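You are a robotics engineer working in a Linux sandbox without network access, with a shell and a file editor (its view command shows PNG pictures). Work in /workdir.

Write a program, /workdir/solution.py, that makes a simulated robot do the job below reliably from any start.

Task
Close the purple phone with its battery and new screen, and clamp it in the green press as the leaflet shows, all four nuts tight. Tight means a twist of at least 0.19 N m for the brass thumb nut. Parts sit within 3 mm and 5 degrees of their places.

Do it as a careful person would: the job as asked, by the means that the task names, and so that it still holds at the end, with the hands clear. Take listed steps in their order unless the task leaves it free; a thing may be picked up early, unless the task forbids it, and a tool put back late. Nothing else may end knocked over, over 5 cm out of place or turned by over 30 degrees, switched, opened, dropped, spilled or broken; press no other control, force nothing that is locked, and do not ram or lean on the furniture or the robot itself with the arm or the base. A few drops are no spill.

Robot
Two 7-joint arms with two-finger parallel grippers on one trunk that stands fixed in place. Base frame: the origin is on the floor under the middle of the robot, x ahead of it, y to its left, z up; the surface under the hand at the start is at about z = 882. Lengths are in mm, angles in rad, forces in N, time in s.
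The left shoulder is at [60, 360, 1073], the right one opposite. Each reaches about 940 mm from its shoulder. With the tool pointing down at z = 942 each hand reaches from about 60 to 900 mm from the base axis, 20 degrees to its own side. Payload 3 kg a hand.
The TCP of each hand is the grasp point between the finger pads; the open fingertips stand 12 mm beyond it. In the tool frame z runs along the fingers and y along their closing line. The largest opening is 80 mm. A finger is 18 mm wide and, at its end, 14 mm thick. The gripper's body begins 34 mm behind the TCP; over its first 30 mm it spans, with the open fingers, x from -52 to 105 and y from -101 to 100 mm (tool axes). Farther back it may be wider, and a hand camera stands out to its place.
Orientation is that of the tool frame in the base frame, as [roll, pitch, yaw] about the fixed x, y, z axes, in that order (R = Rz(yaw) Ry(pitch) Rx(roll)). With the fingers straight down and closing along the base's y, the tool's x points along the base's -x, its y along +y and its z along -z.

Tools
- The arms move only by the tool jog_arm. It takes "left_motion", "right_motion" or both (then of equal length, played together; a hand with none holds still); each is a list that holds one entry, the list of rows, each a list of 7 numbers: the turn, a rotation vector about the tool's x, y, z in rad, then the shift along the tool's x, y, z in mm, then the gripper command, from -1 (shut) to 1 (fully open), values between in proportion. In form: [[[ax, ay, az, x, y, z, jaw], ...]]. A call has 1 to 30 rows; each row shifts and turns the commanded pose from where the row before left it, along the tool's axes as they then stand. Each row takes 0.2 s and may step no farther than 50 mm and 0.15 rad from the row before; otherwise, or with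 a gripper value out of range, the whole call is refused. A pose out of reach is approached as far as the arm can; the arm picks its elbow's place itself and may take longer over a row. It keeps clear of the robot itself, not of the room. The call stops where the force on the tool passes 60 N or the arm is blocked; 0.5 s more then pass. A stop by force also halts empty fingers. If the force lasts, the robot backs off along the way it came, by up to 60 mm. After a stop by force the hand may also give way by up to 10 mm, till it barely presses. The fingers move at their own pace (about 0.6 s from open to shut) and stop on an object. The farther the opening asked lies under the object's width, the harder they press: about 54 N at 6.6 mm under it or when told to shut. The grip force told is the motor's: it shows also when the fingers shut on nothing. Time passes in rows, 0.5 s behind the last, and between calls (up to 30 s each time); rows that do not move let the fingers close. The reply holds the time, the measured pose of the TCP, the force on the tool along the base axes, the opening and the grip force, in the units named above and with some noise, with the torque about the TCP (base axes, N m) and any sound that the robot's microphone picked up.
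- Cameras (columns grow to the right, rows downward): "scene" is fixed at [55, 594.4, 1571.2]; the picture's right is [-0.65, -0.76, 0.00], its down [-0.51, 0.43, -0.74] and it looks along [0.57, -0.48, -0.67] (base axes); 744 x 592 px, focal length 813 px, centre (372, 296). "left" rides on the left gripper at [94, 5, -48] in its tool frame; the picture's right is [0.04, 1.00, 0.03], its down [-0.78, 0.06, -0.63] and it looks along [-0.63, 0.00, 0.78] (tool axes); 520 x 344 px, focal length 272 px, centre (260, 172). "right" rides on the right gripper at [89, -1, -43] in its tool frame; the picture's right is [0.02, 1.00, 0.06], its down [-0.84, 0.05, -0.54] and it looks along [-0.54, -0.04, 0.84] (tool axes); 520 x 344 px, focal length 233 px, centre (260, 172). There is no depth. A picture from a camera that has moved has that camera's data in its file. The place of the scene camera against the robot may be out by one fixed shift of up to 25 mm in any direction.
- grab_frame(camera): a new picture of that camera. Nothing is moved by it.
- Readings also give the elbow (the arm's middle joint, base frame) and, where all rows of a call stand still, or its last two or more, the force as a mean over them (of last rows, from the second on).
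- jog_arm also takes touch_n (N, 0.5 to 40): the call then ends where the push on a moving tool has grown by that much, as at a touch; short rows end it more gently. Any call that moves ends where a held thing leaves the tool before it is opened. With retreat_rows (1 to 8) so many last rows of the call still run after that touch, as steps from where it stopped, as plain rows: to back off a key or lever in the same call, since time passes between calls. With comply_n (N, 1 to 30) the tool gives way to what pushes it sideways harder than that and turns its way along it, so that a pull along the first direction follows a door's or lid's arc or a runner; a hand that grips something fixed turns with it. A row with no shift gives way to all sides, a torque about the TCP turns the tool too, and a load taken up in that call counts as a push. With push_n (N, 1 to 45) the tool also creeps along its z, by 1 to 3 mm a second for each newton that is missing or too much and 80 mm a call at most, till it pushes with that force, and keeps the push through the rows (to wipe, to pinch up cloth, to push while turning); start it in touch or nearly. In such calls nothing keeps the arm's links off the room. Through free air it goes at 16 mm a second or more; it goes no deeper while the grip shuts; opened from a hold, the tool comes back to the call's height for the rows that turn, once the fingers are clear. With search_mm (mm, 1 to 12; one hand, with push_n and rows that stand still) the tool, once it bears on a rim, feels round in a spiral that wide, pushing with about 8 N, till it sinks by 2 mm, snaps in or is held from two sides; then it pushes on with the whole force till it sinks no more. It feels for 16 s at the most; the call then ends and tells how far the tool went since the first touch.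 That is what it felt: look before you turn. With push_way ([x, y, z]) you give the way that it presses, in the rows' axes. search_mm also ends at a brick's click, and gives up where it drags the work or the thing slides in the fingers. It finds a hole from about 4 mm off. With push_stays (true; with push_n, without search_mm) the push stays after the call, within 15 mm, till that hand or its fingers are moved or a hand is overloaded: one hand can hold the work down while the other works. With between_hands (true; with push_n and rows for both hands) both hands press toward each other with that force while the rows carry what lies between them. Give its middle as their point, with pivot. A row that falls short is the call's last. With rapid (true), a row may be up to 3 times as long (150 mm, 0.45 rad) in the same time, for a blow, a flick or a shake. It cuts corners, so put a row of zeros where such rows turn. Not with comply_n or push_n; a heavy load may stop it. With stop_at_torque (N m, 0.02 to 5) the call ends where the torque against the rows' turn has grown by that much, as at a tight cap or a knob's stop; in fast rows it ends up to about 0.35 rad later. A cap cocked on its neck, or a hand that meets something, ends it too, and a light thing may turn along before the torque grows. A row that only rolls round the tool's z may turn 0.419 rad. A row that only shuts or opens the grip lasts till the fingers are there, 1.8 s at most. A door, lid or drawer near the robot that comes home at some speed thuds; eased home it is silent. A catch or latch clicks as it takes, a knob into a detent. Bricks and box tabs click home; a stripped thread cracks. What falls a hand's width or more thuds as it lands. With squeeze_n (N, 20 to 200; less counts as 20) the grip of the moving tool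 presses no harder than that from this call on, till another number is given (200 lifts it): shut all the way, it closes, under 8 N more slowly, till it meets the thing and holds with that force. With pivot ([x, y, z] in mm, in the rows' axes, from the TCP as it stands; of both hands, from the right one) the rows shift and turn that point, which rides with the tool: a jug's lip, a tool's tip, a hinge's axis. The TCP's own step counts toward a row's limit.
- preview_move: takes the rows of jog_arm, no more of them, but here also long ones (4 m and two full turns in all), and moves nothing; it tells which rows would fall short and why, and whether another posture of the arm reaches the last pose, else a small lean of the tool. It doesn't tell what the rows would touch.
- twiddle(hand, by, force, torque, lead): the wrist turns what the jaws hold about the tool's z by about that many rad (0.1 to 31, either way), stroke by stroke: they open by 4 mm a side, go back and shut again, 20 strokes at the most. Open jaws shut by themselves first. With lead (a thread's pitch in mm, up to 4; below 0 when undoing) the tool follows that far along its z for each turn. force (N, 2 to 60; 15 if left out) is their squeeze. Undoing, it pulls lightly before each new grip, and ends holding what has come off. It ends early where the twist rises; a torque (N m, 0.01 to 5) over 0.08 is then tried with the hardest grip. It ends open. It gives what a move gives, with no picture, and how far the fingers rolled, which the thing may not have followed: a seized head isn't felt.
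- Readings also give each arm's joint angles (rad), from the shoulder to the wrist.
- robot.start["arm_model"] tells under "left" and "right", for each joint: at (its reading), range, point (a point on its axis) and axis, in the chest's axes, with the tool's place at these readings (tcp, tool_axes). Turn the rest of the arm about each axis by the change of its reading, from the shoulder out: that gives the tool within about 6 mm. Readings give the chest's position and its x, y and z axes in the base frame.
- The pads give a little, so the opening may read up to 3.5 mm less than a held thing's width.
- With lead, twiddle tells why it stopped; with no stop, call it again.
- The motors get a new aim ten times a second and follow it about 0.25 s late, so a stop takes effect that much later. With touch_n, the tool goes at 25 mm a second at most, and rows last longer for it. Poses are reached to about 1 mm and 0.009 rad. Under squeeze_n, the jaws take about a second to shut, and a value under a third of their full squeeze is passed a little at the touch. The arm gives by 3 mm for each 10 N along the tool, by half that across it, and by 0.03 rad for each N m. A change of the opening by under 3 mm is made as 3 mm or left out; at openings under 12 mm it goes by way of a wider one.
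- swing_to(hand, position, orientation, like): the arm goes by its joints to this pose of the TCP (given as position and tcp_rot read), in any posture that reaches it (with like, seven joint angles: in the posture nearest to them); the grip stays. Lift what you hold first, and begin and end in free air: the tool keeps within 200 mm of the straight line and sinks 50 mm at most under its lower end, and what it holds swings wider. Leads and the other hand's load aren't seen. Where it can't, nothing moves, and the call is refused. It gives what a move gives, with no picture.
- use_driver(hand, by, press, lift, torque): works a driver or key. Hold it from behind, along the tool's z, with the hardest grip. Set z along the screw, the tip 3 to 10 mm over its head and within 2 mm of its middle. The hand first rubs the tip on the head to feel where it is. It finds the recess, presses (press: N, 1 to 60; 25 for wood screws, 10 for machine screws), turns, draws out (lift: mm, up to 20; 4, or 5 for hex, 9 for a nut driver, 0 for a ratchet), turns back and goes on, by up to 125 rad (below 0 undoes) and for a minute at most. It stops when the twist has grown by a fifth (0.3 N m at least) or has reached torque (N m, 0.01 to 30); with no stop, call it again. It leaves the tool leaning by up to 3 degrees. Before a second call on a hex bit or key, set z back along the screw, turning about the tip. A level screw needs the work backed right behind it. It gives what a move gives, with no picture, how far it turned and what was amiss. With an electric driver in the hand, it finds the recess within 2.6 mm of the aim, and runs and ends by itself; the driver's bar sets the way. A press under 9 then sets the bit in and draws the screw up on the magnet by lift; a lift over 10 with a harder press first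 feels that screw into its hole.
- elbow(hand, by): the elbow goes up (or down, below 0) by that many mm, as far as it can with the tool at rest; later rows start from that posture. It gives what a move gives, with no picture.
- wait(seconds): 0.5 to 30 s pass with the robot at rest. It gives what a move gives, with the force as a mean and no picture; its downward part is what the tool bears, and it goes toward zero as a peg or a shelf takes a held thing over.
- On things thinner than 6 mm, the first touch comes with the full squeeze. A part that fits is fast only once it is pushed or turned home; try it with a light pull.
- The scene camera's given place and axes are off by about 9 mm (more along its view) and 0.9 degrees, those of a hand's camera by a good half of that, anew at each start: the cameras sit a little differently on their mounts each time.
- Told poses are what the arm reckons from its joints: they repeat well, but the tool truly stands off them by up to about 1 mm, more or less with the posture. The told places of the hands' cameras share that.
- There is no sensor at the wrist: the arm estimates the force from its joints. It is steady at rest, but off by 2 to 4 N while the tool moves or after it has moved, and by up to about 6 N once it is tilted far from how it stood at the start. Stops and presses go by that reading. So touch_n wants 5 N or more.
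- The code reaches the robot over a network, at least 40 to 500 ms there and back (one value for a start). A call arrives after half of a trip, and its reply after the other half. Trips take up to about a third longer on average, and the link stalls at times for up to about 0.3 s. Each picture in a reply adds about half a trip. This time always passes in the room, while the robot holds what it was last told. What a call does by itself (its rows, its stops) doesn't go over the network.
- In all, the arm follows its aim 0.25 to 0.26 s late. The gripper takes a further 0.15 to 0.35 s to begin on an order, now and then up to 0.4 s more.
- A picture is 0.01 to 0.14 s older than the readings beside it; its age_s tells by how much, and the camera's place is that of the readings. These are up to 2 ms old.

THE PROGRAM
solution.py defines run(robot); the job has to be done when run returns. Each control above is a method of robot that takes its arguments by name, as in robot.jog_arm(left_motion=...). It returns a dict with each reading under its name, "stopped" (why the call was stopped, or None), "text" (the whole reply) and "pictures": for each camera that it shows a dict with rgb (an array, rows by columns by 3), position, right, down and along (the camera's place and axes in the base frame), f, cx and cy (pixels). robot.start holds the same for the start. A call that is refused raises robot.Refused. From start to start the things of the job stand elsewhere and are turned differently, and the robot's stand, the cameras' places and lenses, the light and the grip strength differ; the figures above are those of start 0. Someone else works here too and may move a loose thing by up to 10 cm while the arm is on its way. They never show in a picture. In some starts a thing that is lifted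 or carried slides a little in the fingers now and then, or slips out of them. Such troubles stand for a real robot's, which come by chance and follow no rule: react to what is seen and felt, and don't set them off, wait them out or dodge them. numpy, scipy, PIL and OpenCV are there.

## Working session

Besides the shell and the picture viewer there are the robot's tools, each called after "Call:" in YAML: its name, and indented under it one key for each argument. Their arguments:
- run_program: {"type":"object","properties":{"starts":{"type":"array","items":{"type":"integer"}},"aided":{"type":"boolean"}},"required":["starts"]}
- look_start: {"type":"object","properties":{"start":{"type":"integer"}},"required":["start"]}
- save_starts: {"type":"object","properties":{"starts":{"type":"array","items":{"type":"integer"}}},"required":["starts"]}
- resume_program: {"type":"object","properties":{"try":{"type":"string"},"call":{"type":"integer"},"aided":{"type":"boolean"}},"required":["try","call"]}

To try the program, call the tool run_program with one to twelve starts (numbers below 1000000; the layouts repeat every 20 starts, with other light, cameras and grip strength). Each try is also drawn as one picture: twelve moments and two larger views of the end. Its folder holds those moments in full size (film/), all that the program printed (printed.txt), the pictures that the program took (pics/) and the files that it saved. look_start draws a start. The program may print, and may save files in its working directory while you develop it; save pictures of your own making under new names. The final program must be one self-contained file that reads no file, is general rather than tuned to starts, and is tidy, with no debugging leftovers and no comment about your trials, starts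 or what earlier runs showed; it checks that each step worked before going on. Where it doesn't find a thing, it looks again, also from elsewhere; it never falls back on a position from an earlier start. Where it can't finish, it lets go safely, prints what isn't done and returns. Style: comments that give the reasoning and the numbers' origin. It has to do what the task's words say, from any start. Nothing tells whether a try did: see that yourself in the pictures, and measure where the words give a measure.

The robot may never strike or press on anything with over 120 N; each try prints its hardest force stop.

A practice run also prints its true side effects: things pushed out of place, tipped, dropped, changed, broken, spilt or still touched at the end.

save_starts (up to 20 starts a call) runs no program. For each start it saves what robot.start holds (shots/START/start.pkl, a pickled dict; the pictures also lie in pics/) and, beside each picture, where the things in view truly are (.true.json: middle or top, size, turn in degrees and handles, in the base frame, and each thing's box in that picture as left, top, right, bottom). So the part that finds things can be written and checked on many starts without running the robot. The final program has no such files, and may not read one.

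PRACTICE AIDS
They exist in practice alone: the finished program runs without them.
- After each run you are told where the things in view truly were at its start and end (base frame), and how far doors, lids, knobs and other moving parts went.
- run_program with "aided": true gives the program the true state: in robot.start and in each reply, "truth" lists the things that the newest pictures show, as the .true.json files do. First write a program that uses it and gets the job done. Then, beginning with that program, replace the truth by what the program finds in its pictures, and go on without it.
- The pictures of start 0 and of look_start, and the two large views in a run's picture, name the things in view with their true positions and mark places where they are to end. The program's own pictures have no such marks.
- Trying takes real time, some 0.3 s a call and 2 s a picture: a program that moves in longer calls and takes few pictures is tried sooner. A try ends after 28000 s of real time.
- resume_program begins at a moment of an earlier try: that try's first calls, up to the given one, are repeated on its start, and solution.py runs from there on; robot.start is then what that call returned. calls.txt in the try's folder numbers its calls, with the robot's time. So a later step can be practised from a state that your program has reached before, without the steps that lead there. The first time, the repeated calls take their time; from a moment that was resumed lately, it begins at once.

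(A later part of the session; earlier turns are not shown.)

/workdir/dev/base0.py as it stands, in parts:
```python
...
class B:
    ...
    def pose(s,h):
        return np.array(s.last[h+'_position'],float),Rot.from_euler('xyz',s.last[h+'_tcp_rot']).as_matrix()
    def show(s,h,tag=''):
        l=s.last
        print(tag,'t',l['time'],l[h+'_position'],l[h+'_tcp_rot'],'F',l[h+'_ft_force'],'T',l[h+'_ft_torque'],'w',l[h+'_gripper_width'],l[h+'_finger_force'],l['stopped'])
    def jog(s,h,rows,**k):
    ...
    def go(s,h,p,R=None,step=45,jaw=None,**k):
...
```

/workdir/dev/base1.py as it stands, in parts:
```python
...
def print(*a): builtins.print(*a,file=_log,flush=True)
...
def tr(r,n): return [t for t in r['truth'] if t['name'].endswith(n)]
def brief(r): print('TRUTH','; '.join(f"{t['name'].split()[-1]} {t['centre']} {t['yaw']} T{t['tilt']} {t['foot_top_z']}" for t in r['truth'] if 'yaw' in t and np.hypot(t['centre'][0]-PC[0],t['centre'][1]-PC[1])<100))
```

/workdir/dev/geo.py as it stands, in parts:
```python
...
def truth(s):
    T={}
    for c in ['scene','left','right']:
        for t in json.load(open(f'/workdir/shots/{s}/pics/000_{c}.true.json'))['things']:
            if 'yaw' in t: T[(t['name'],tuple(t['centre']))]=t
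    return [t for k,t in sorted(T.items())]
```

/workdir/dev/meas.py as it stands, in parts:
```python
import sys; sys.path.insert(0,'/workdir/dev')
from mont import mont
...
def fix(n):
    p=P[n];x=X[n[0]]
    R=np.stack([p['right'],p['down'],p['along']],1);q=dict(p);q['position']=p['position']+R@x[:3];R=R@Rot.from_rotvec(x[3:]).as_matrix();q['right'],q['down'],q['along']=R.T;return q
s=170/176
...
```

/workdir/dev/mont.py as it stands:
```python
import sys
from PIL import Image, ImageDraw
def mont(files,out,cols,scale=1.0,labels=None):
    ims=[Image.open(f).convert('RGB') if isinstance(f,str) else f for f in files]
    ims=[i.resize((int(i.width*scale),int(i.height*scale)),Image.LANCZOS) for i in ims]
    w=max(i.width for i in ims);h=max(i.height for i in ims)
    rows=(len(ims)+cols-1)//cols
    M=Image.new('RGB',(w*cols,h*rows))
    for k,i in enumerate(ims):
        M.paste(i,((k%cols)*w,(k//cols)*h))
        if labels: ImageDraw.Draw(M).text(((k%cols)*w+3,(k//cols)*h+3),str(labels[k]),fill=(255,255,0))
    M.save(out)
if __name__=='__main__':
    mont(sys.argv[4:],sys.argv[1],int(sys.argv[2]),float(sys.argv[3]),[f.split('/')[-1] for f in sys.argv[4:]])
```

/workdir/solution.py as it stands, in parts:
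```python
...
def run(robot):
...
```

```bash
mkdir -p /workdir/src; cd /workdir/src; cat > 10_head.py <<'E'
"""Closes the phone and clamps it in the screen press, in the leaflet's order.

Pad, phone, battery, screen, pad, pressure plate, four spacers, four thumb nuts.
The phone's green board and the screen's blue tab go to the press's yellow mark,
the battery's gold contact toward the phone's blue board.

The fits are about half a millimetre, while the told place of a hand camera is
off by 5 mm. So each hand first calibrates its camera on the press. After that
a thing is found by its colours and measured by fitting the edges of its model:
before the grip, in the hand just over its place, and after it is let go.

Poses are 4 x 4 matrices; lengths are in mm, angles in rad.
"""
import cv2
import numpy as np
from scipy.spatial.transform import Rotation


class Trouble(Exception):
    """A step that did not work out; the text says what was amiss."""


# ---------------------------------------------------------------- geometry

UP = np.array([0.0, 0.0, 1.0])


def shift(x=0.0, y=0.0, z=0.0):
    pose = np.eye(4)
    pose[:3, 3] = x, y, z
    return pose


def turn(x=0.0, y=0.0, z=0.0):
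    pose = np.eye(4)
    pose[:3, :3] = Rotation.from_rotvec([x, y, z]).as_matrix()
    return pose


def from_step(step):
    """The pose for a shift and a rotation vector (six numbers)."""
    return shift(*step[:3]) @ turn(*step[3:])


def step_between(start, end):
    """The shift and rotation vector from one pose to another, in the first one's axes."""
    relative = np.linalg.inv(start) @ end
    return np.r_[relative[:3, 3], Rotation.from_matrix(relative[:3, :3]).as_rotvec()]


def outward(pose, points):
    """Points given in the pose's frame, in the frame that the pose is given in."""
    return np.asarray(points) @ pose[:3, :3].T + pose[:3, 3]


def inward(pose, points):
    return (np.asarray(points) - pose[:3, 3]) @ pose[:3, :3]


def unit(vectors):
    return vectors / (np.linalg.norm(vectors, axis=-1, keepdims=True) + 1e-9)


def wrap(angle, period=2 * np.pi):
    return (angle + period / 2) % period - period / 2


def heading(pose):
    """The turn about the vertical, read from the y axis, so that it suits things and tools alike."""
    return np.arctan2(-pose[0, 1], pose[1, 1])


def tilt(pose):
    return np.arccos(min(1.0, abs(pose[2, 2])))


def level_distance(one, other):
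    return np.linalg.norm(one[:2, 3] - other[:2, 3])


DOWN = turn(y=np.pi)  # the tool with its fingers straight down, at heading 0


E
cat > 20_models.py <<'E'
# ------------------------------------------------------------------ models
# Sizes were measured in calibrated close views and are those of a kit whose
# press is 176 mm long; all parts of a kit share one scale, found at run time.
# A model's origin is the middle of its underside, x runs along its length.

# Which way the colour (red, green, blue) changes when an edge is crossed inward.
ANY, DARKER, LIGHTER = (0, 0, 0), (-1, -1, -1), (1, 0.7, 0.4)
REDDER, YELLOWER, BRASSIER = (1, -0.5, -0.5), (1, 0.5, -0.3), (0.3, -0.2, -1)
BLUER, GREENER, PURPLER = (0, 0.6, 1), (0, 1, 0), (0, -1, 0.3)


def outline(length, width, corner, spacing=2.5):
    """Points and outward normals round a rectangle with round corners (or a circle)."""
    points, normals = [], []
    half = np.array([length / 2 - corner, width / 2 - corner, 0])
    for quarter in range(4):
        normal, along = turn(z=quarter * np.pi / 2)[:3, :2].T
        side = 2 * abs(along @ half)
        count = int(side / spacing)
        for place in (np.arange(count) - (count - 1) / 2) * spacing:
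            points.append(normal * (half + corner) + along * place)
            normals.append(normal)
        count = int(np.ceil(corner * 0.6))
        for angle in (np.arange(count) + 0.5) * np.pi / 2 / max(count, 1):
            radial = normal * np.cos(angle) + along * np.sin(angle)
            points.append((normal + along) * half + radial * corner)
            normals.append(radial)
    return np.array(points), np.array(normals)


class Model:
    """A thing's solids (which hide and obstruct), edges (to measure it) and colours (to find it)."""

    def __init__(self, name, length, width, height, symmetry):
        self.name, self.length, self.width, self.height = name, length, width, height
        self.symmetry = symmetry  # the turn after which it looks the same; 0 if it is round
        self.solids, self.patches = [], []
        self.edges = np.zeros((0, 15))

    def _add_edges(self, points, tangents, faces, least, bevel, tint):
        """An edge shows where the normal of its sight plane is within acos(least) of `faces`."""
        columns = [points, tangents, faces, [least], [bevel], unit(np.array(tint, float)), [len(self.solids) - 1]]
        rows = np.hstack([np.broadcast_to(c, (len(points), np.shape(c)[-1])) for c in columns])
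        self.edges = np.vstack([self.edges, rows])

    def block(self, x, y, length, width, low, high, corner=0.0, bevel=0.0, tint=ANY, rims=(-1, 1)):
        """An upright block, seen by its silhouette; `rims` tells which of its lower and upper rim show."""
        middle = np.array([x, y, (low + high) / 2])
        half = np.array([length, width, high - low]) / 2
        self.solids.append((middle, half, corner))
        points, normals = outline(length, width, corner)
        heights = np.outer(np.arange(1.5 + bevel - half[2], half[2] - 1 - bevel, 2.0), UP)
        for way in (1, -1):
            for rim in rims:
                axis = middle + points - normals * bevel + UP * rim * (half[2] - bevel)
                self._add_edges(axis, way * np.cross(UP, normals), unit(normals + rim * UP), 0.707, bevel, tint)
            for signs in np.array([[1, 1, 0], [1, -1, 0], [-1, 1, 0], [-1, -1, 0]]):
                self._add_edges(middle + signs * (half - corner) + heights, way * UP, unit(signs), 0.707, corner, tint)

    def mark(self, x, y, length, width, height, corner=0.0, tint=ANY):
        """The border of a flat patch or of a hole, seen from above."""
        points, normals = outline(length, width, corner)
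        self._add_edges(points + [x, y, height], np.cross(UP, normals), normals, 0.15, 0, tint)

    def paint(self, colour, weight, x, y, length, width, height, corner=0.0, band=None):
        """A patch (or a band inside its border) that has this colour, or lacks it if the weight is negative."""
        grid = np.mgrid[-length / 2 + 0.5:length / 2, -width / 2 + 0.5:width / 2].reshape(2, -1).T
        depth = -rounded_distance(grid, np.array([length, width]) / 2, corner)
        grid = grid[(depth > 0) & (depth < (band or np.inf))]
        self.patches.append((colour, weight, np.c_[grid + [x, y], np.full(len(grid), height)]))


def rounded_distance(points, half, corner):
    """Signed distance in the plane from a rectangle with round corners."""
    beyond = np.abs(points) - half + corner
    return np.linalg.norm(np.maximum(beyond, 0), axis=-1) + np.minimum(beyond.max(-1), 0) - corner


BASE_TOP, STUD_TOP = 14.0, 60.0
STUDS = np.array([[-72.4, 43.2], [72.4, -43.2], [-72.4, -43.2], [72.4, 43.2]])  # crosswise
BAY_MIDDLE, BAY_FLOOR = 10.5, 2.8  # the battery's bay in the phone
HANDLE_WIDTH, HANDLE_TOP = 20.0, 34.0


def press_model():
    model = Model("press", 176, 112, BASE_TOP, 2 * np.pi)
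    model.block(0, 0, 176, 112, 0, BASE_TOP, corner=7, bevel=1.0, tint=DARKER)
    model.mark(78.8, 0, 11.5, 48, BASE_TOP + 0.3, tint=YELLOWER)
    for x, y in STUDS:
        model.block(np.sign(x) * 68.1, np.sign(y) * 24.8, 3, 16.4, BASE_TOP, 33, rims=(1,))
        model.block(np.sign(x) * 61.8, np.sign(y) * 31.5, 15.6, 3, BASE_TOP, 33, rims=(1,))
        model.block(x, y, 7, 7, BASE_TOP + 6, 44, corner=3.5, rims=())
        model.block(x, y, 8, 8, 44, STUD_TOP, corner=4, bevel=1.2, rims=(1,))
    model.paint("green", 0.5, 0, 0, 174, 110, BASE_TOP, band=18)
    model.paint("green", -0.5, 0, 0, 204, 140, BASE_TOP, band=8)
    model.paint("green", 0.2, 0, 0, 100, 60, BASE_TOP)
    model.paint("yellow", 0.3, 79.5, 0, 9, 30, BASE_TOP)
    return model


def pad_model():
    model = Model("pad", 132, 59, 6, np.pi)
    model.block(0, 0, 132, 59, 0, 6, corner=5, bevel=0.8, tint=REDDER)
    model.paint("red", 1, 0, 0, 132, 59, 6)
    model.paint("red", -0.8, 0, 0, 150, 77, 6, band=6)
    return model


def phone_model():
    model = Model("phone", 132, 59, 8, 2 * np.pi)
    model.block(0, 0, 132, 59, 0, 8, corner=6, bevel=0.6, tint=PURPLER)
    model.mark(-43.4, 0, 41.2, 54, 5, corner=3, tint=BLUER)
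    model.mark(54, 0, 20, 54, 5, corner=3, tint=GREENER)
    model.mark(-41.8, 7.3, 22.5, 31, 6, tint=LIGHTER)
    model.paint("purple", 0.25, 0, 0, 132, 59, 8, band=2)
    model.paint("dark", 0.3, BAY_MIDDLE, 0, 62, 50, 5)
    model.paint("green", 0.3, 54, 0, 18, 52, 5)
    model.paint("pale", 0.15, -41.8, 7.3, 21, 29, 6)
    return model


def battery_model():
    model = Model("battery", 62, 50, 4, 2 * np.pi)
    model.block(0, 0, 62, 50, 0, 4, corner=1.5, bevel=0.8)
    model.mark(-26.5, 0, 7, 48, 4.1, tint=DARKER)
    model.mark(-26.5, 13.9, 5.6, 12.5, 4.2, tint=YELLOWER)
    model.paint("pale", 0.3, 4, 0, 52, 48, 4)
    model.paint("dark", 0.35, -26.5, -8, 6, 30, 4)
    model.paint("yellow", 0.35, -26.5, 13.9, 5, 12, 4)
    model.paint("yellow", -0.5, -26.5, 13.9, 19, 26, 4, band=4)
    model.paint("dark", -0.5, 4, 0, 50, 46, 4)
    return model


def screen_model():
    model = Model("screen", 132, 59, 2.4, 2 * np.pi)
    model.block(0, 0, 132, 59, 0, 2.4, corner=6, bevel=0.4, tint=DARKER)
    model.mark(57.7, 18.6, 12.6, 13, 2.6, tint=BLUER)
    model.mark(-62.7, 0, 2.6, 16.6, 2.5, tint=LIGHTER)
    model.paint("dark", 0.45, 0, 0, 130, 57, 2.4)
    model.paint("dark", -0.4, 0, 0, 148, 75, 2.4, band=5)
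    model.paint("blue", 0.3, 57.7, 18.6, 11, 11, 2.4)
    model.paint("dark", 0.25, 57.7, -10, 14, 36, 2.4)
    model.paint("blue", -0.5, -8, 0, 112, 55, 2.4)
    return model


def plate_model():
    model = Model("pressure plate", 168, 108, 8, np.pi)
    model.block(0, 0, 168, 108, 0, 8, bevel=0.3)
    for x, y in STUDS:
        model.mark(x, y, 10, 10, 8, corner=5)
    model.block(0, 0, 60, HANDLE_WIDTH, 8, HANDLE_TOP, corner=3, bevel=2.5, tint=DARKER)
    model.paint("pale", 0.5, 0, 0, 166, 106, 8, band=22)
    model.paint("pale", -0.15, 0, 0, 186, 126, 8, band=7)
    model.paint("dark", 0.25, 0, 0, 58, 18, HANDLE_TOP)
    model.paint("dark", 0.25, 0, 0, 58, 18, 10)
    return model


def spacer_model():
    model = Model("spacer", 20, 20, 8, 0)
    model.block(0, 0, 20, 20, 0, 8, corner=10, bevel=0.2, tint=LIGHTER)
    model.mark(0, 0, 9, 9, 8, corner=4.5, tint=DARKER)
    model.paint("white", 1, 0, 0, 19, 19, 8, corner=9.5, band=4.5)
    model.paint("white", -0.5, 0, 0, 5, 5, 8, corner=2.5)
    model.paint("white", -1, 0, 0, 35, 35, 5, corner=17.5, band=4)
    return model


def nut_model():
    model = Model("nut", 27.6, 27.6, 14, 0)  # twelve-sided: 28 over the corners, 27 over the flats
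    model.block(0, 0, 27.4, 27.4, 0, 14, corner=13.7, tint=BRASSIER)
    model.mark(0, 0, 8.2, 8.2, 14, corner=4.1, tint=DARKER)
    model.paint("yellow", 1, 0, 0, 26, 26, 14, corner=13, band=8)
    model.paint("yellow", -0.4, 0, 0, 5, 5, 14, corner=2.5)
    model.paint("yellow", -1, 0, 0, 48, 48, 9, corner=24, band=4)
    return model


PRESS, PAD, PHONE, BATTERY = press_model(), pad_model(), phone_model(), battery_model()
SCREEN, PLATE, SPACER, NUT = screen_model(), plate_model(), spacer_model(), nut_model()


class Thing:
    """One part, with the pose in which it was last seen."""

    def __init__(self, model, pose):
        self.model, self.pose = model, pose


E
cat > 30_vision.py <<'E'
# ------------------------------------------------------------------ seeing

FINGERTIP = 12.0  # beyond the TCP


def hand_solids(opening):
    """Fingers, body, cable box and camera in the tool frame, from the robot's description."""
    boxes = [([0, 0, -64], [28, 101, 30]), ([-40, 0, -58], [12, 25, 22]), ([95, 0, -60], [22, 22, 24])]
    for side in (1, -1):
        boxes.append(([0, side * (opening / 2 + 7), 2], [9.5, 7, 10]))
        boxes.append(([0, side * (opening / 2 + 14), -21], [11, 14, 13]))
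    return [(np.array(middle, float), np.array(half, float), 0.0) for middle, half in boxes]


def ramp(value, low, high):
    return np.clip((value - low) / (high - low), 0, 1)


class Eye:
    """What has been learnt about one camera."""

    def __init__(self):
        self.error = np.eye(4)  # its true pose in the frame of its told pose
        self.grey = None  # the colour in which it shows the bench


class Shot:
    """One picture, with colours relative to the bench's, and the hand that took it."""

    def __init__(self, picture, eye, tool, opening):
        self.eye, self.tool, self.opening = eye, tool, opening
        self.told = np.eye(4)
        self.told[:3] = np.stack([picture[key] for key in ("right", "down", "along", "position")], axis=1)
        self.focal = picture["f"]
        self.centre = np.array([picture["cx"], picture["cy"]]) - 0.5  # pixel 0 spans 0 to 1
        rgb = cv2.GaussianBlur(np.asarray(picture["rgb"], np.float32), (0, 0), 0.6)
        if eye.grey is None:
            eye.grey = self._bench_colour(rgb)
        self.rgb = rgb / eye.grey
        self.sway = np.zeros(6)  # the arm's own error in this posture, while several shots are fitted together
        self._colours = None

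    @staticmethod
    def _bench_colour(rgb):
        """Most of a wide view is bench, wall and paper: the commonest hue is grey under this light."""
        pixels = rgb.reshape(-1, 3)[::7] + 1
        pixels = pixels[pixels.sum(1) > np.percentile(pixels.sum(1), 40)]
        hues = pixels / pixels.sum(1, keepdims=True)
        spread = np.linalg.norm(hues - np.median(hues, axis=0), axis=1)
        return np.median(pixels[spread < np.median(spread)], axis=0)

    @property
    def camera(self):
        return self.told @ self.eye.error @ from_step(self.sway)

    def pixels(self, points):
        seen = inward(self.camera, points)
        return self.centre + self.focal * seen[..., :2] / np.maximum(seen[..., 2:], 1)

    def inside(self, pixels, margin=0.0):
        return np.all((pixels > margin) & (pixels < np.array(self.rgb.shape[1::-1]) - 1 - margin), axis=-1)

    def colour(self, name):
        """For each pixel, from 0 to 1, how clearly it has the named colour."""
        if self._colours is None:
            red, green, blue = np.moveaxis(self.rgb, -1, 0)
            most, least = self.rgb.max(-1), self.rgb.min(-1)
            size = most + 0.15  # keeps the grain of dark pixels from passing for a hue
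            neutral = ramp((most - least) / size, 0.36, 0.22)
            self._colours = {
                "red": ramp((red - green) / size, 0.3, 0.45) * ramp((green - blue) / size, 0.2, 0.1),
                "yellow": ramp((np.minimum(red, green) - blue) / size, 0.12, 0.24),
                "green": ramp((green - np.maximum(red, 0.92 * blue)) / size, 0.05, 0.13)
                * ramp((green - blue) / size, 0.0, 0.05),
                "blue": ramp((np.minimum(blue, 1.25 * green) - red) / size, 0.15, 0.28)
                * ramp((blue - green) / size, -0.06, 0.0),
                "purple": ramp((np.minimum(1.15 * red, blue) - green) / size, 0.03, 0.12)
                * ramp((blue - green) / size, 0.08, 0.16),
                "dark": ramp(most, 0.7, 0.5) * ramp((most - least) / size, 0.3, 0.18),
                "pale": neutral * ramp(most, 0.55, 0.75),
                "white": neutral * ramp(least, 0.85, 1.35),
            }
        return self._colours[name]


def sample(image, pixels, outside=cv2.BORDER_REPLICATE):
    pixels = np.ascontiguousarray(pixels, np.float32)
    return cv2.remap(image, pixels, None, cv2.INTER_LINEAR, borderMode=outside)


def hidden_by(solids, points, viewpoint, grow):
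    """For each point and solid: does the solid's box cut the line from the point to the viewpoint?"""
    middles = np.array([middle for middle, _, _ in solids])
    halves = np.array([half for _, half, _ in solids]) + grow
    ways = unit(viewpoint - points)[:, None] + 1e-9
    one, other = (middles - halves - points[:, None]) / ways, (middles + halves - points[:, None]) / ways
    enter, leave = np.minimum(one, other).max(-1), np.maximum(one, other).min(-1)
    return (leave > np.maximum(enter, 1.5)) & (enter < np.linalg.norm(viewpoint - points, axis=1)[:, None])


# How far a pose may be off, along and about the thing's own x, y and z.
LYING = np.array([15, 15, 8, 0.003, 0.003, 0.3])
ANYHOW = np.array([15, 15, 15, 0.4, 0.4, 0.4])
SWAY = np.array([0.25] * 3 + [0.001] * 3)  # a told tool pose is true to about 1 mm at worst
MOUNT = np.array([5.0] * 3 + [0.01] * 3)  # a hand camera's told place: about 5 mm and half a degree
# How far an edge is sought (pixels), round by round.
WIDE, NARROW = (14, 10, 7, 5, 3.5, 2.5, 2), (6, 4, 3, 2, 2)


class Scene:
    """The things found so far, and the means to find and measure them."""

    def __init__(self):
        self.scale = 0.97  # the middle of the kits' sizes, until it is measured
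        self.things = []

    def solids(self, thing):
        return [(middle * self.scale, half * self.scale, corner * self.scale)
                for middle, half, corner in thing.model.solids]

    def _visible_edges(self, thing, shot):
        """The model's edge points that this shot shows, with their tangents, normals and tints."""
        axis, tangent, faces, least, bevel, tint, owner = np.split(thing.model.edges, [3, 6, 9, 10, 11, 14], axis=1)
        viewpoint = shot.camera[:3, 3]
        normal = unit(np.cross(tangent, inward(thing.pose, viewpoint) - axis * self.scale))
        local = (axis + bevel * normal) * self.scale
        keep = np.flatnonzero(((normal * faces).sum(1) > least[:, 0])
                              & shot.inside(shot.pixels(outward(thing.pose, local)), 3))
        own = hidden_by(self.solids(thing), local[keep] + 0.6 * normal[keep], inward(thing.pose, viewpoint), 0)
        own[np.arange(len(keep)), owner[keep, 0].astype(int)] = False
        keep = keep[~own.any(1)]
        covers = [(shot.tool, hand_solids(shot.opening), 1.0)]
        covers += [(other.pose, self.solids(other), 0.0) for other in self.things
                   if other is not thing and level_distance(other.pose, thing.pose) < 160]
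        for pose, solids, grow in covers:
            points = inward(pose, outward(thing.pose, local[keep]))
            keep = keep[~hidden_by(solids, points, inward(pose, viewpoint), grow).any(1)]
        return local[keep], tangent[keep], normal[keep], tint[keep]

    def _match_edges(self, thing, shot, reach):
        """Seeks each visible edge across its run. Gives its point, the way sought and the miss (NaN: none found)."""
        local, tangent, normal, tint = self._visible_edges(thing, shot)
        if not len(local):
            return local, np.zeros((0, 2)), np.zeros(0)
        pixels, ahead, outside = (shot.pixels(outward(thing.pose, local + d)) for d in (0, tangent, normal))
        along = unit(ahead - pixels)
        across = along[:, ::-1] * [1, -1]
        across *= np.sign((across * (outside - pixels)).sum(1, keepdims=True))
        offsets = np.arange(-reach - 1, reach + 1.1, 0.5)
        line = pixels[:, None] + offsets[:, None] * across[:, None]
        profile = sum(sample(shot.rgb, line + side * along[:, None]) for side in (-1, 0, 1)) / 3
        change = profile[:, :-2] - profile[:, 2:]
        strength = np.where(tint.any(1)[:, None], (change * tint[:, None]).sum(2), np.linalg.norm(change, axis=2))
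        before, here, after = strength[:, :-2], strength[:, 1:-1], strength[:, 2:]
        offsets = offsets[2:-2]
        # Grain makes steps of up to 0.03 of the bench's brightness per pixel.
        merit = here * ((here >= before) & (here > after) & (here > 0.035)) * np.exp(-2 * (offsets / reach) ** 2)
        best = np.arange(len(local)), merit.argmax(1)
        bend = np.minimum(before[best] - 2 * here[best] + after[best], -1e-6)
        miss = offsets[best[1]] + 0.25 * (before[best] - after[best]) / bend
        return local, across, np.where(merit[best] > 0, miss, np.nan)

    def _edge_equations(self, thing, shot, reach):
        """The misses, and how they change with the thing's pose, the camera's pose and the scale."""
        local, across, miss = self._match_edges(thing, shot, reach)
        found = np.isfinite(miss)
        local, across, miss = local[found], across[found], miss[found]
        relative = np.linalg.inv(shot.camera) @ thing.pose
        seen = outward(relative, local)
        slope = np.c_[across, -(across * seen[:, :2]).sum(1) / seen[:, 2]] * shot.focal / seen[:, 2:]
        own = slope @ relative[:3, :3]
        return miss, np.c_[own, np.cross(local, own)], -np.c_[slope, np.cross(seen, slope)], (own * local).sum(1)

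    def fit(self, thing, shots, doubt, reaches=WIDE, calibrate=False):
        """Moves the thing's pose onto the edges in the shots; `calibrate` also fits the camera's mount and the scale.

        Unknowns: the pose (6), the mount (6), the scale (1), and each shot's sway (6 each).
        Returns the share of the visible edges that lie within a pixel of the model.
        """
        eye, first = shots[0].eye, thing.pose
        fixed = 1e-6
        doubts = np.r_[doubt, np.r_[MOUNT, 0.05] if calibrate else [fixed] * 7,
                       np.tile(SWAY if len(shots) > 1 else [fixed] * 6, len(shots))]
        for reach in reaches:
            rows, misses = [], []
            for index, shot in enumerate(shots):
                miss, by_pose, by_camera, by_scale = self._edge_equations(thing, shot, reach)
                row = np.zeros((len(miss), len(doubts)))
                row[:, :13] = np.c_[by_pose, by_camera, by_scale]
                row[:, 13 + 6 * index:19 + 6 * index] = by_camera
                rows.append(row * doubts)
                misses.append(miss)
            rows, misses = np.vstack(rows), np.concatenate(misses)
            strain = np.r_[step_between(first, thing.pose), step_between(np.eye(4), eye.error) * calibrate, 0,
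                           np.concatenate([shot.sway for shot in shots])] / doubts
            step = np.zeros(len(doubts))
            for spread in np.array([1, 0.5, 0.3, 0.25]) * reach:  # Cauchy weights shed the wrong matches
                weighted = rows.T / (1 + ((misses - rows @ step) / spread) ** 2) ** 2
                step = np.linalg.solve(weighted @ rows + np.eye(len(doubts)), weighted @ misses - strain)
            step *= doubts
            thing.pose = thing.pose @ from_step(step[:6])
            if calibrate:
                eye.error = eye.error @ from_step(step[6:12])
                self.scale *= 1 + step[12]
            for index, shot in enumerate(shots):
                shot.sway = shot.sway + step[13 + 6 * index:19 + 6 * index]
        share = self.edge_share(thing, shots)
        for shot in shots:
            shot.sway = np.zeros(6)
        return share

    def edge_share(self, thing, shots):
        misses = np.concatenate([self._match_edges(thing, shot, 2)[2] for shot in shots])
        return np.sum(np.abs(misses) < 1) / max(len(misses), 10)


E
cd ..; cat > dev/off.py <<'E'
"""offline helpers"""
import glob,pickle,sys,json,time
sys.path.insert(0,'/workdir/dev')
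from mont import mont
from PIL import Image, ImageDraw
for _f in sorted(glob.glob('/workdir/src/[1-8]*.py')): exec(compile(open(_f).read(),_f,'exec'))
np.set_printoptions(precision=2,suppress=True,linewidth=220)
def note(*a,**k): pass
def toolpose(st,h):
    T=np.eye(4);T[:3,3]=st[h+'_position'];T[:3,:3]=Rotation.from_euler('xyz',st[h+'_tcp_rot']).as_matrix();return T
def mkshot(p,eye,h): return Shot(p,eye,toolpose(p['state'],h),p['state'][h+'_gripper_width'])
def tpose(t): return shift(*t['centre'][:2],t['foot_top_z'][0])@turn(z=np.radians(t['yaw']))
MODELS=dict(press=PRESS,pad=PAD,phone=PHONE,battery=BATTERY,screen=SCREEN,plate=PLATE,spacer=SPACER,nut=NUT)
def truth(s):
    T={}
    for s in(s%20,s%20+20):
      for c in ['scene','left','right']:
        for t in json.load(open(f'/workdir/shots/{s}/pics/000_{c}.true.json'))['things']:
            if 'yaw' in t and t['name'].split()[-1] in MODELS and not any(u['name']==t['name'] and np.linalg.norm(np.subtract(u['centre'],t['centre']))<6 for u in T.values()): T[len(T)]=t
    return list(T.values())
def truescene(s):
    sc=Scene();T=truth(s);sc.things=[Thing(MODELS[t['name'].split()[-1]],tpose(t)) for t in T]
    sc.scale=[t for t in T if t['name'].endswith('press')][0]['size'][0]/176;return sc
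def draw(sc,things,shot,k=2,crop=False):
    im=Image.fromarray(np.clip(shot.rgb*150,0,255).astype(np.uint8)).resize((shot.rgb.shape[1]*k,shot.rgb.shape[0]*k),Image.BICUBIC);d=ImageDraw.Draw(im);A=[]
    for t in things:
        l,a,m=sc._match_edges(t,shot,2)
        for p,e in zip((shot.pixels(outward(t.pose,l))+.5)*k-.5,m):
            d.rectangle([p[0],p[1],p[0]+1,p[1]+1],fill=(0,255,0) if abs(e)<.5 else (255,255,0) if abs(e)<1 else (255,0,255));A.append(p)
    if crop and A: A=np.array(A);im=im.crop((*(A.min(0)-25),*(A.max(0)+25)))
    return im.rotate(180)
E
cat > dev/t1.py <<'E'
from off import *
for run,s in(('005_start0',0),('005_start9',9)):
    P=pickle.load(open(f'/workdir/runs/{run}/pics.pkl','rb'))
    sc=truescene(s);press=[t for t in sc.things if t.model is PRESS][0];print('true',sc.scale,press.pose[:3,3]);sc.scale=.97
    press.pose=press.pose@shift(4,-3,6)@turn(z=.03)
    eye=Eye();shots=[];t0=time.time()
    for k in range(12):
        shots.append(mkshot(P[f'l_press{k}'],eye,'left'))
        q=sc.fit(press,shots,LYING,calibrate=True)
        if k in(0,3,5,8,11):print(k,round(q,2),step_between(np.eye(4),eye.error)*[1,1,1,1e3,1e3,1e3],round(sc.scale,4),step_between(np.eye(4),press.pose)*[1,1,1,57.3,57.3,57.3])
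    print(time.time()-t0,eye.grey)
    T=press.pose.copy()
    for sh in shots:
        press.pose=T;q=sc.fit(press,[sh],np.array([5,5,5,.001,.001,.1]),NARROW);print(round(q,2),step_between(T,press.pose)*[1,1,1,1e3,1e3,1e3])
    press.pose=T
mont([draw(sc,[press],shots[k]) for k in(1,7)],'/workdir/tmp/b.png',2,.9)
E
cd dev; python3 t1.py
```

```text
true 1.0 [477. 180. 882.]
0 0.0 [0. 0. 0. 0. 0. 0.] 0.97 [481.57 177.98 888.     0.     0.    14.72]
3 0.0 [0. 0. 0. 0. 0. 0.] 0.97 [481.57 177.98 888.     0.     0.    14.72]
5 0.0 [0. 0. 0. 0. 0. 0.] 0.97 [481.57 177.98 888.     0.     0.    14.72]
8 0.0 [0. 0. 0. 0. 0. 0.] 0.97 [481.57 177.98 888.     0.     0.    14.72]
11 0.0 [0. 0. 0. 0. 0. 0.] 0.97 [481.57 177.98 888.     0.     0.    14.72]
1.826746940612793 [142.3  130.56 132.68]
0.0 [0. 0. 0. 0. 0. 0.]
0.0 [0. 0. 0. 0. 0. 0.]
0.0 [0. 0. 0. 0. 0. 0.]
0.0 [0. 0. 0. 0. 0. 0.]
0.0 [0. 0. 0. 0. 0. 0.]
0.0 [0. 0. 0. 0. 0. 0.]
0.0 [0. 0. 0. 0. 0. 0.]
0.0 [0. 0. 0. 0. 0. 0.]
0.0 [0. 0. 0. 0. 0. 0.]
0.0 [0. 0. 0. 0. 0. 0.]
0.0 [0. 0. 0. 0. 0. 0.]
0.0 [0. 0. 0. 0. 0. 0.]
true 0.9659090909090909 [456. 121. 882.]
0 0.0 [0. 0. 0. 0. 0. 0.] 0.97 [459.16 117.12 888.     0.     0.   -12.28]
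3 0.0 [0. 0. 0. 0. 0. 0.] 0.97 [459.16 117.12 888.     0.     0.   -12.28]
5 0.0 [0. 0. 0. 0. 0. 0.] 0.97 [459.16 117.12 888.     0.     0.   -12.28]
8 0.0 [0. 0. 0. 0. 0. 0.] 0.97 [459.16 117.12 888.     0.     0.   -12.28]
11 0.0 [0. 0. 0. 0. 0. 0.] 0.97 [459.16 117.12 888.     0.     0.   -12.28]
1.8745312690734863 [143.29 149.3  125.14]
0.0 [0. 0. 0. 0. 0. 0.]
0.0 [0. 0. 0. 0. 0. 0.]
0.0 [0. 0. 0. 0. 0. 0.]
0.0 [0. 0. 0. 0. 0. 0.]
0.0 [0. 0. 0. 0. 0. 0.]
0.0 [0. 0. 0. 0. 0. 0.]
0.0 [0. 0. 0. 0. 0. 0.]
0.0 [0. 0. 0. 0. 0. 0.]
0.0 [0. 0. 0. 0. 0. 0.]
0.0 [0. 0. 0. 0. 0. 0.]
0.0 [0. 0. 0. 0. 0. 0.]
0.0 [0. 0. 0. 0. 0. 0.]
```

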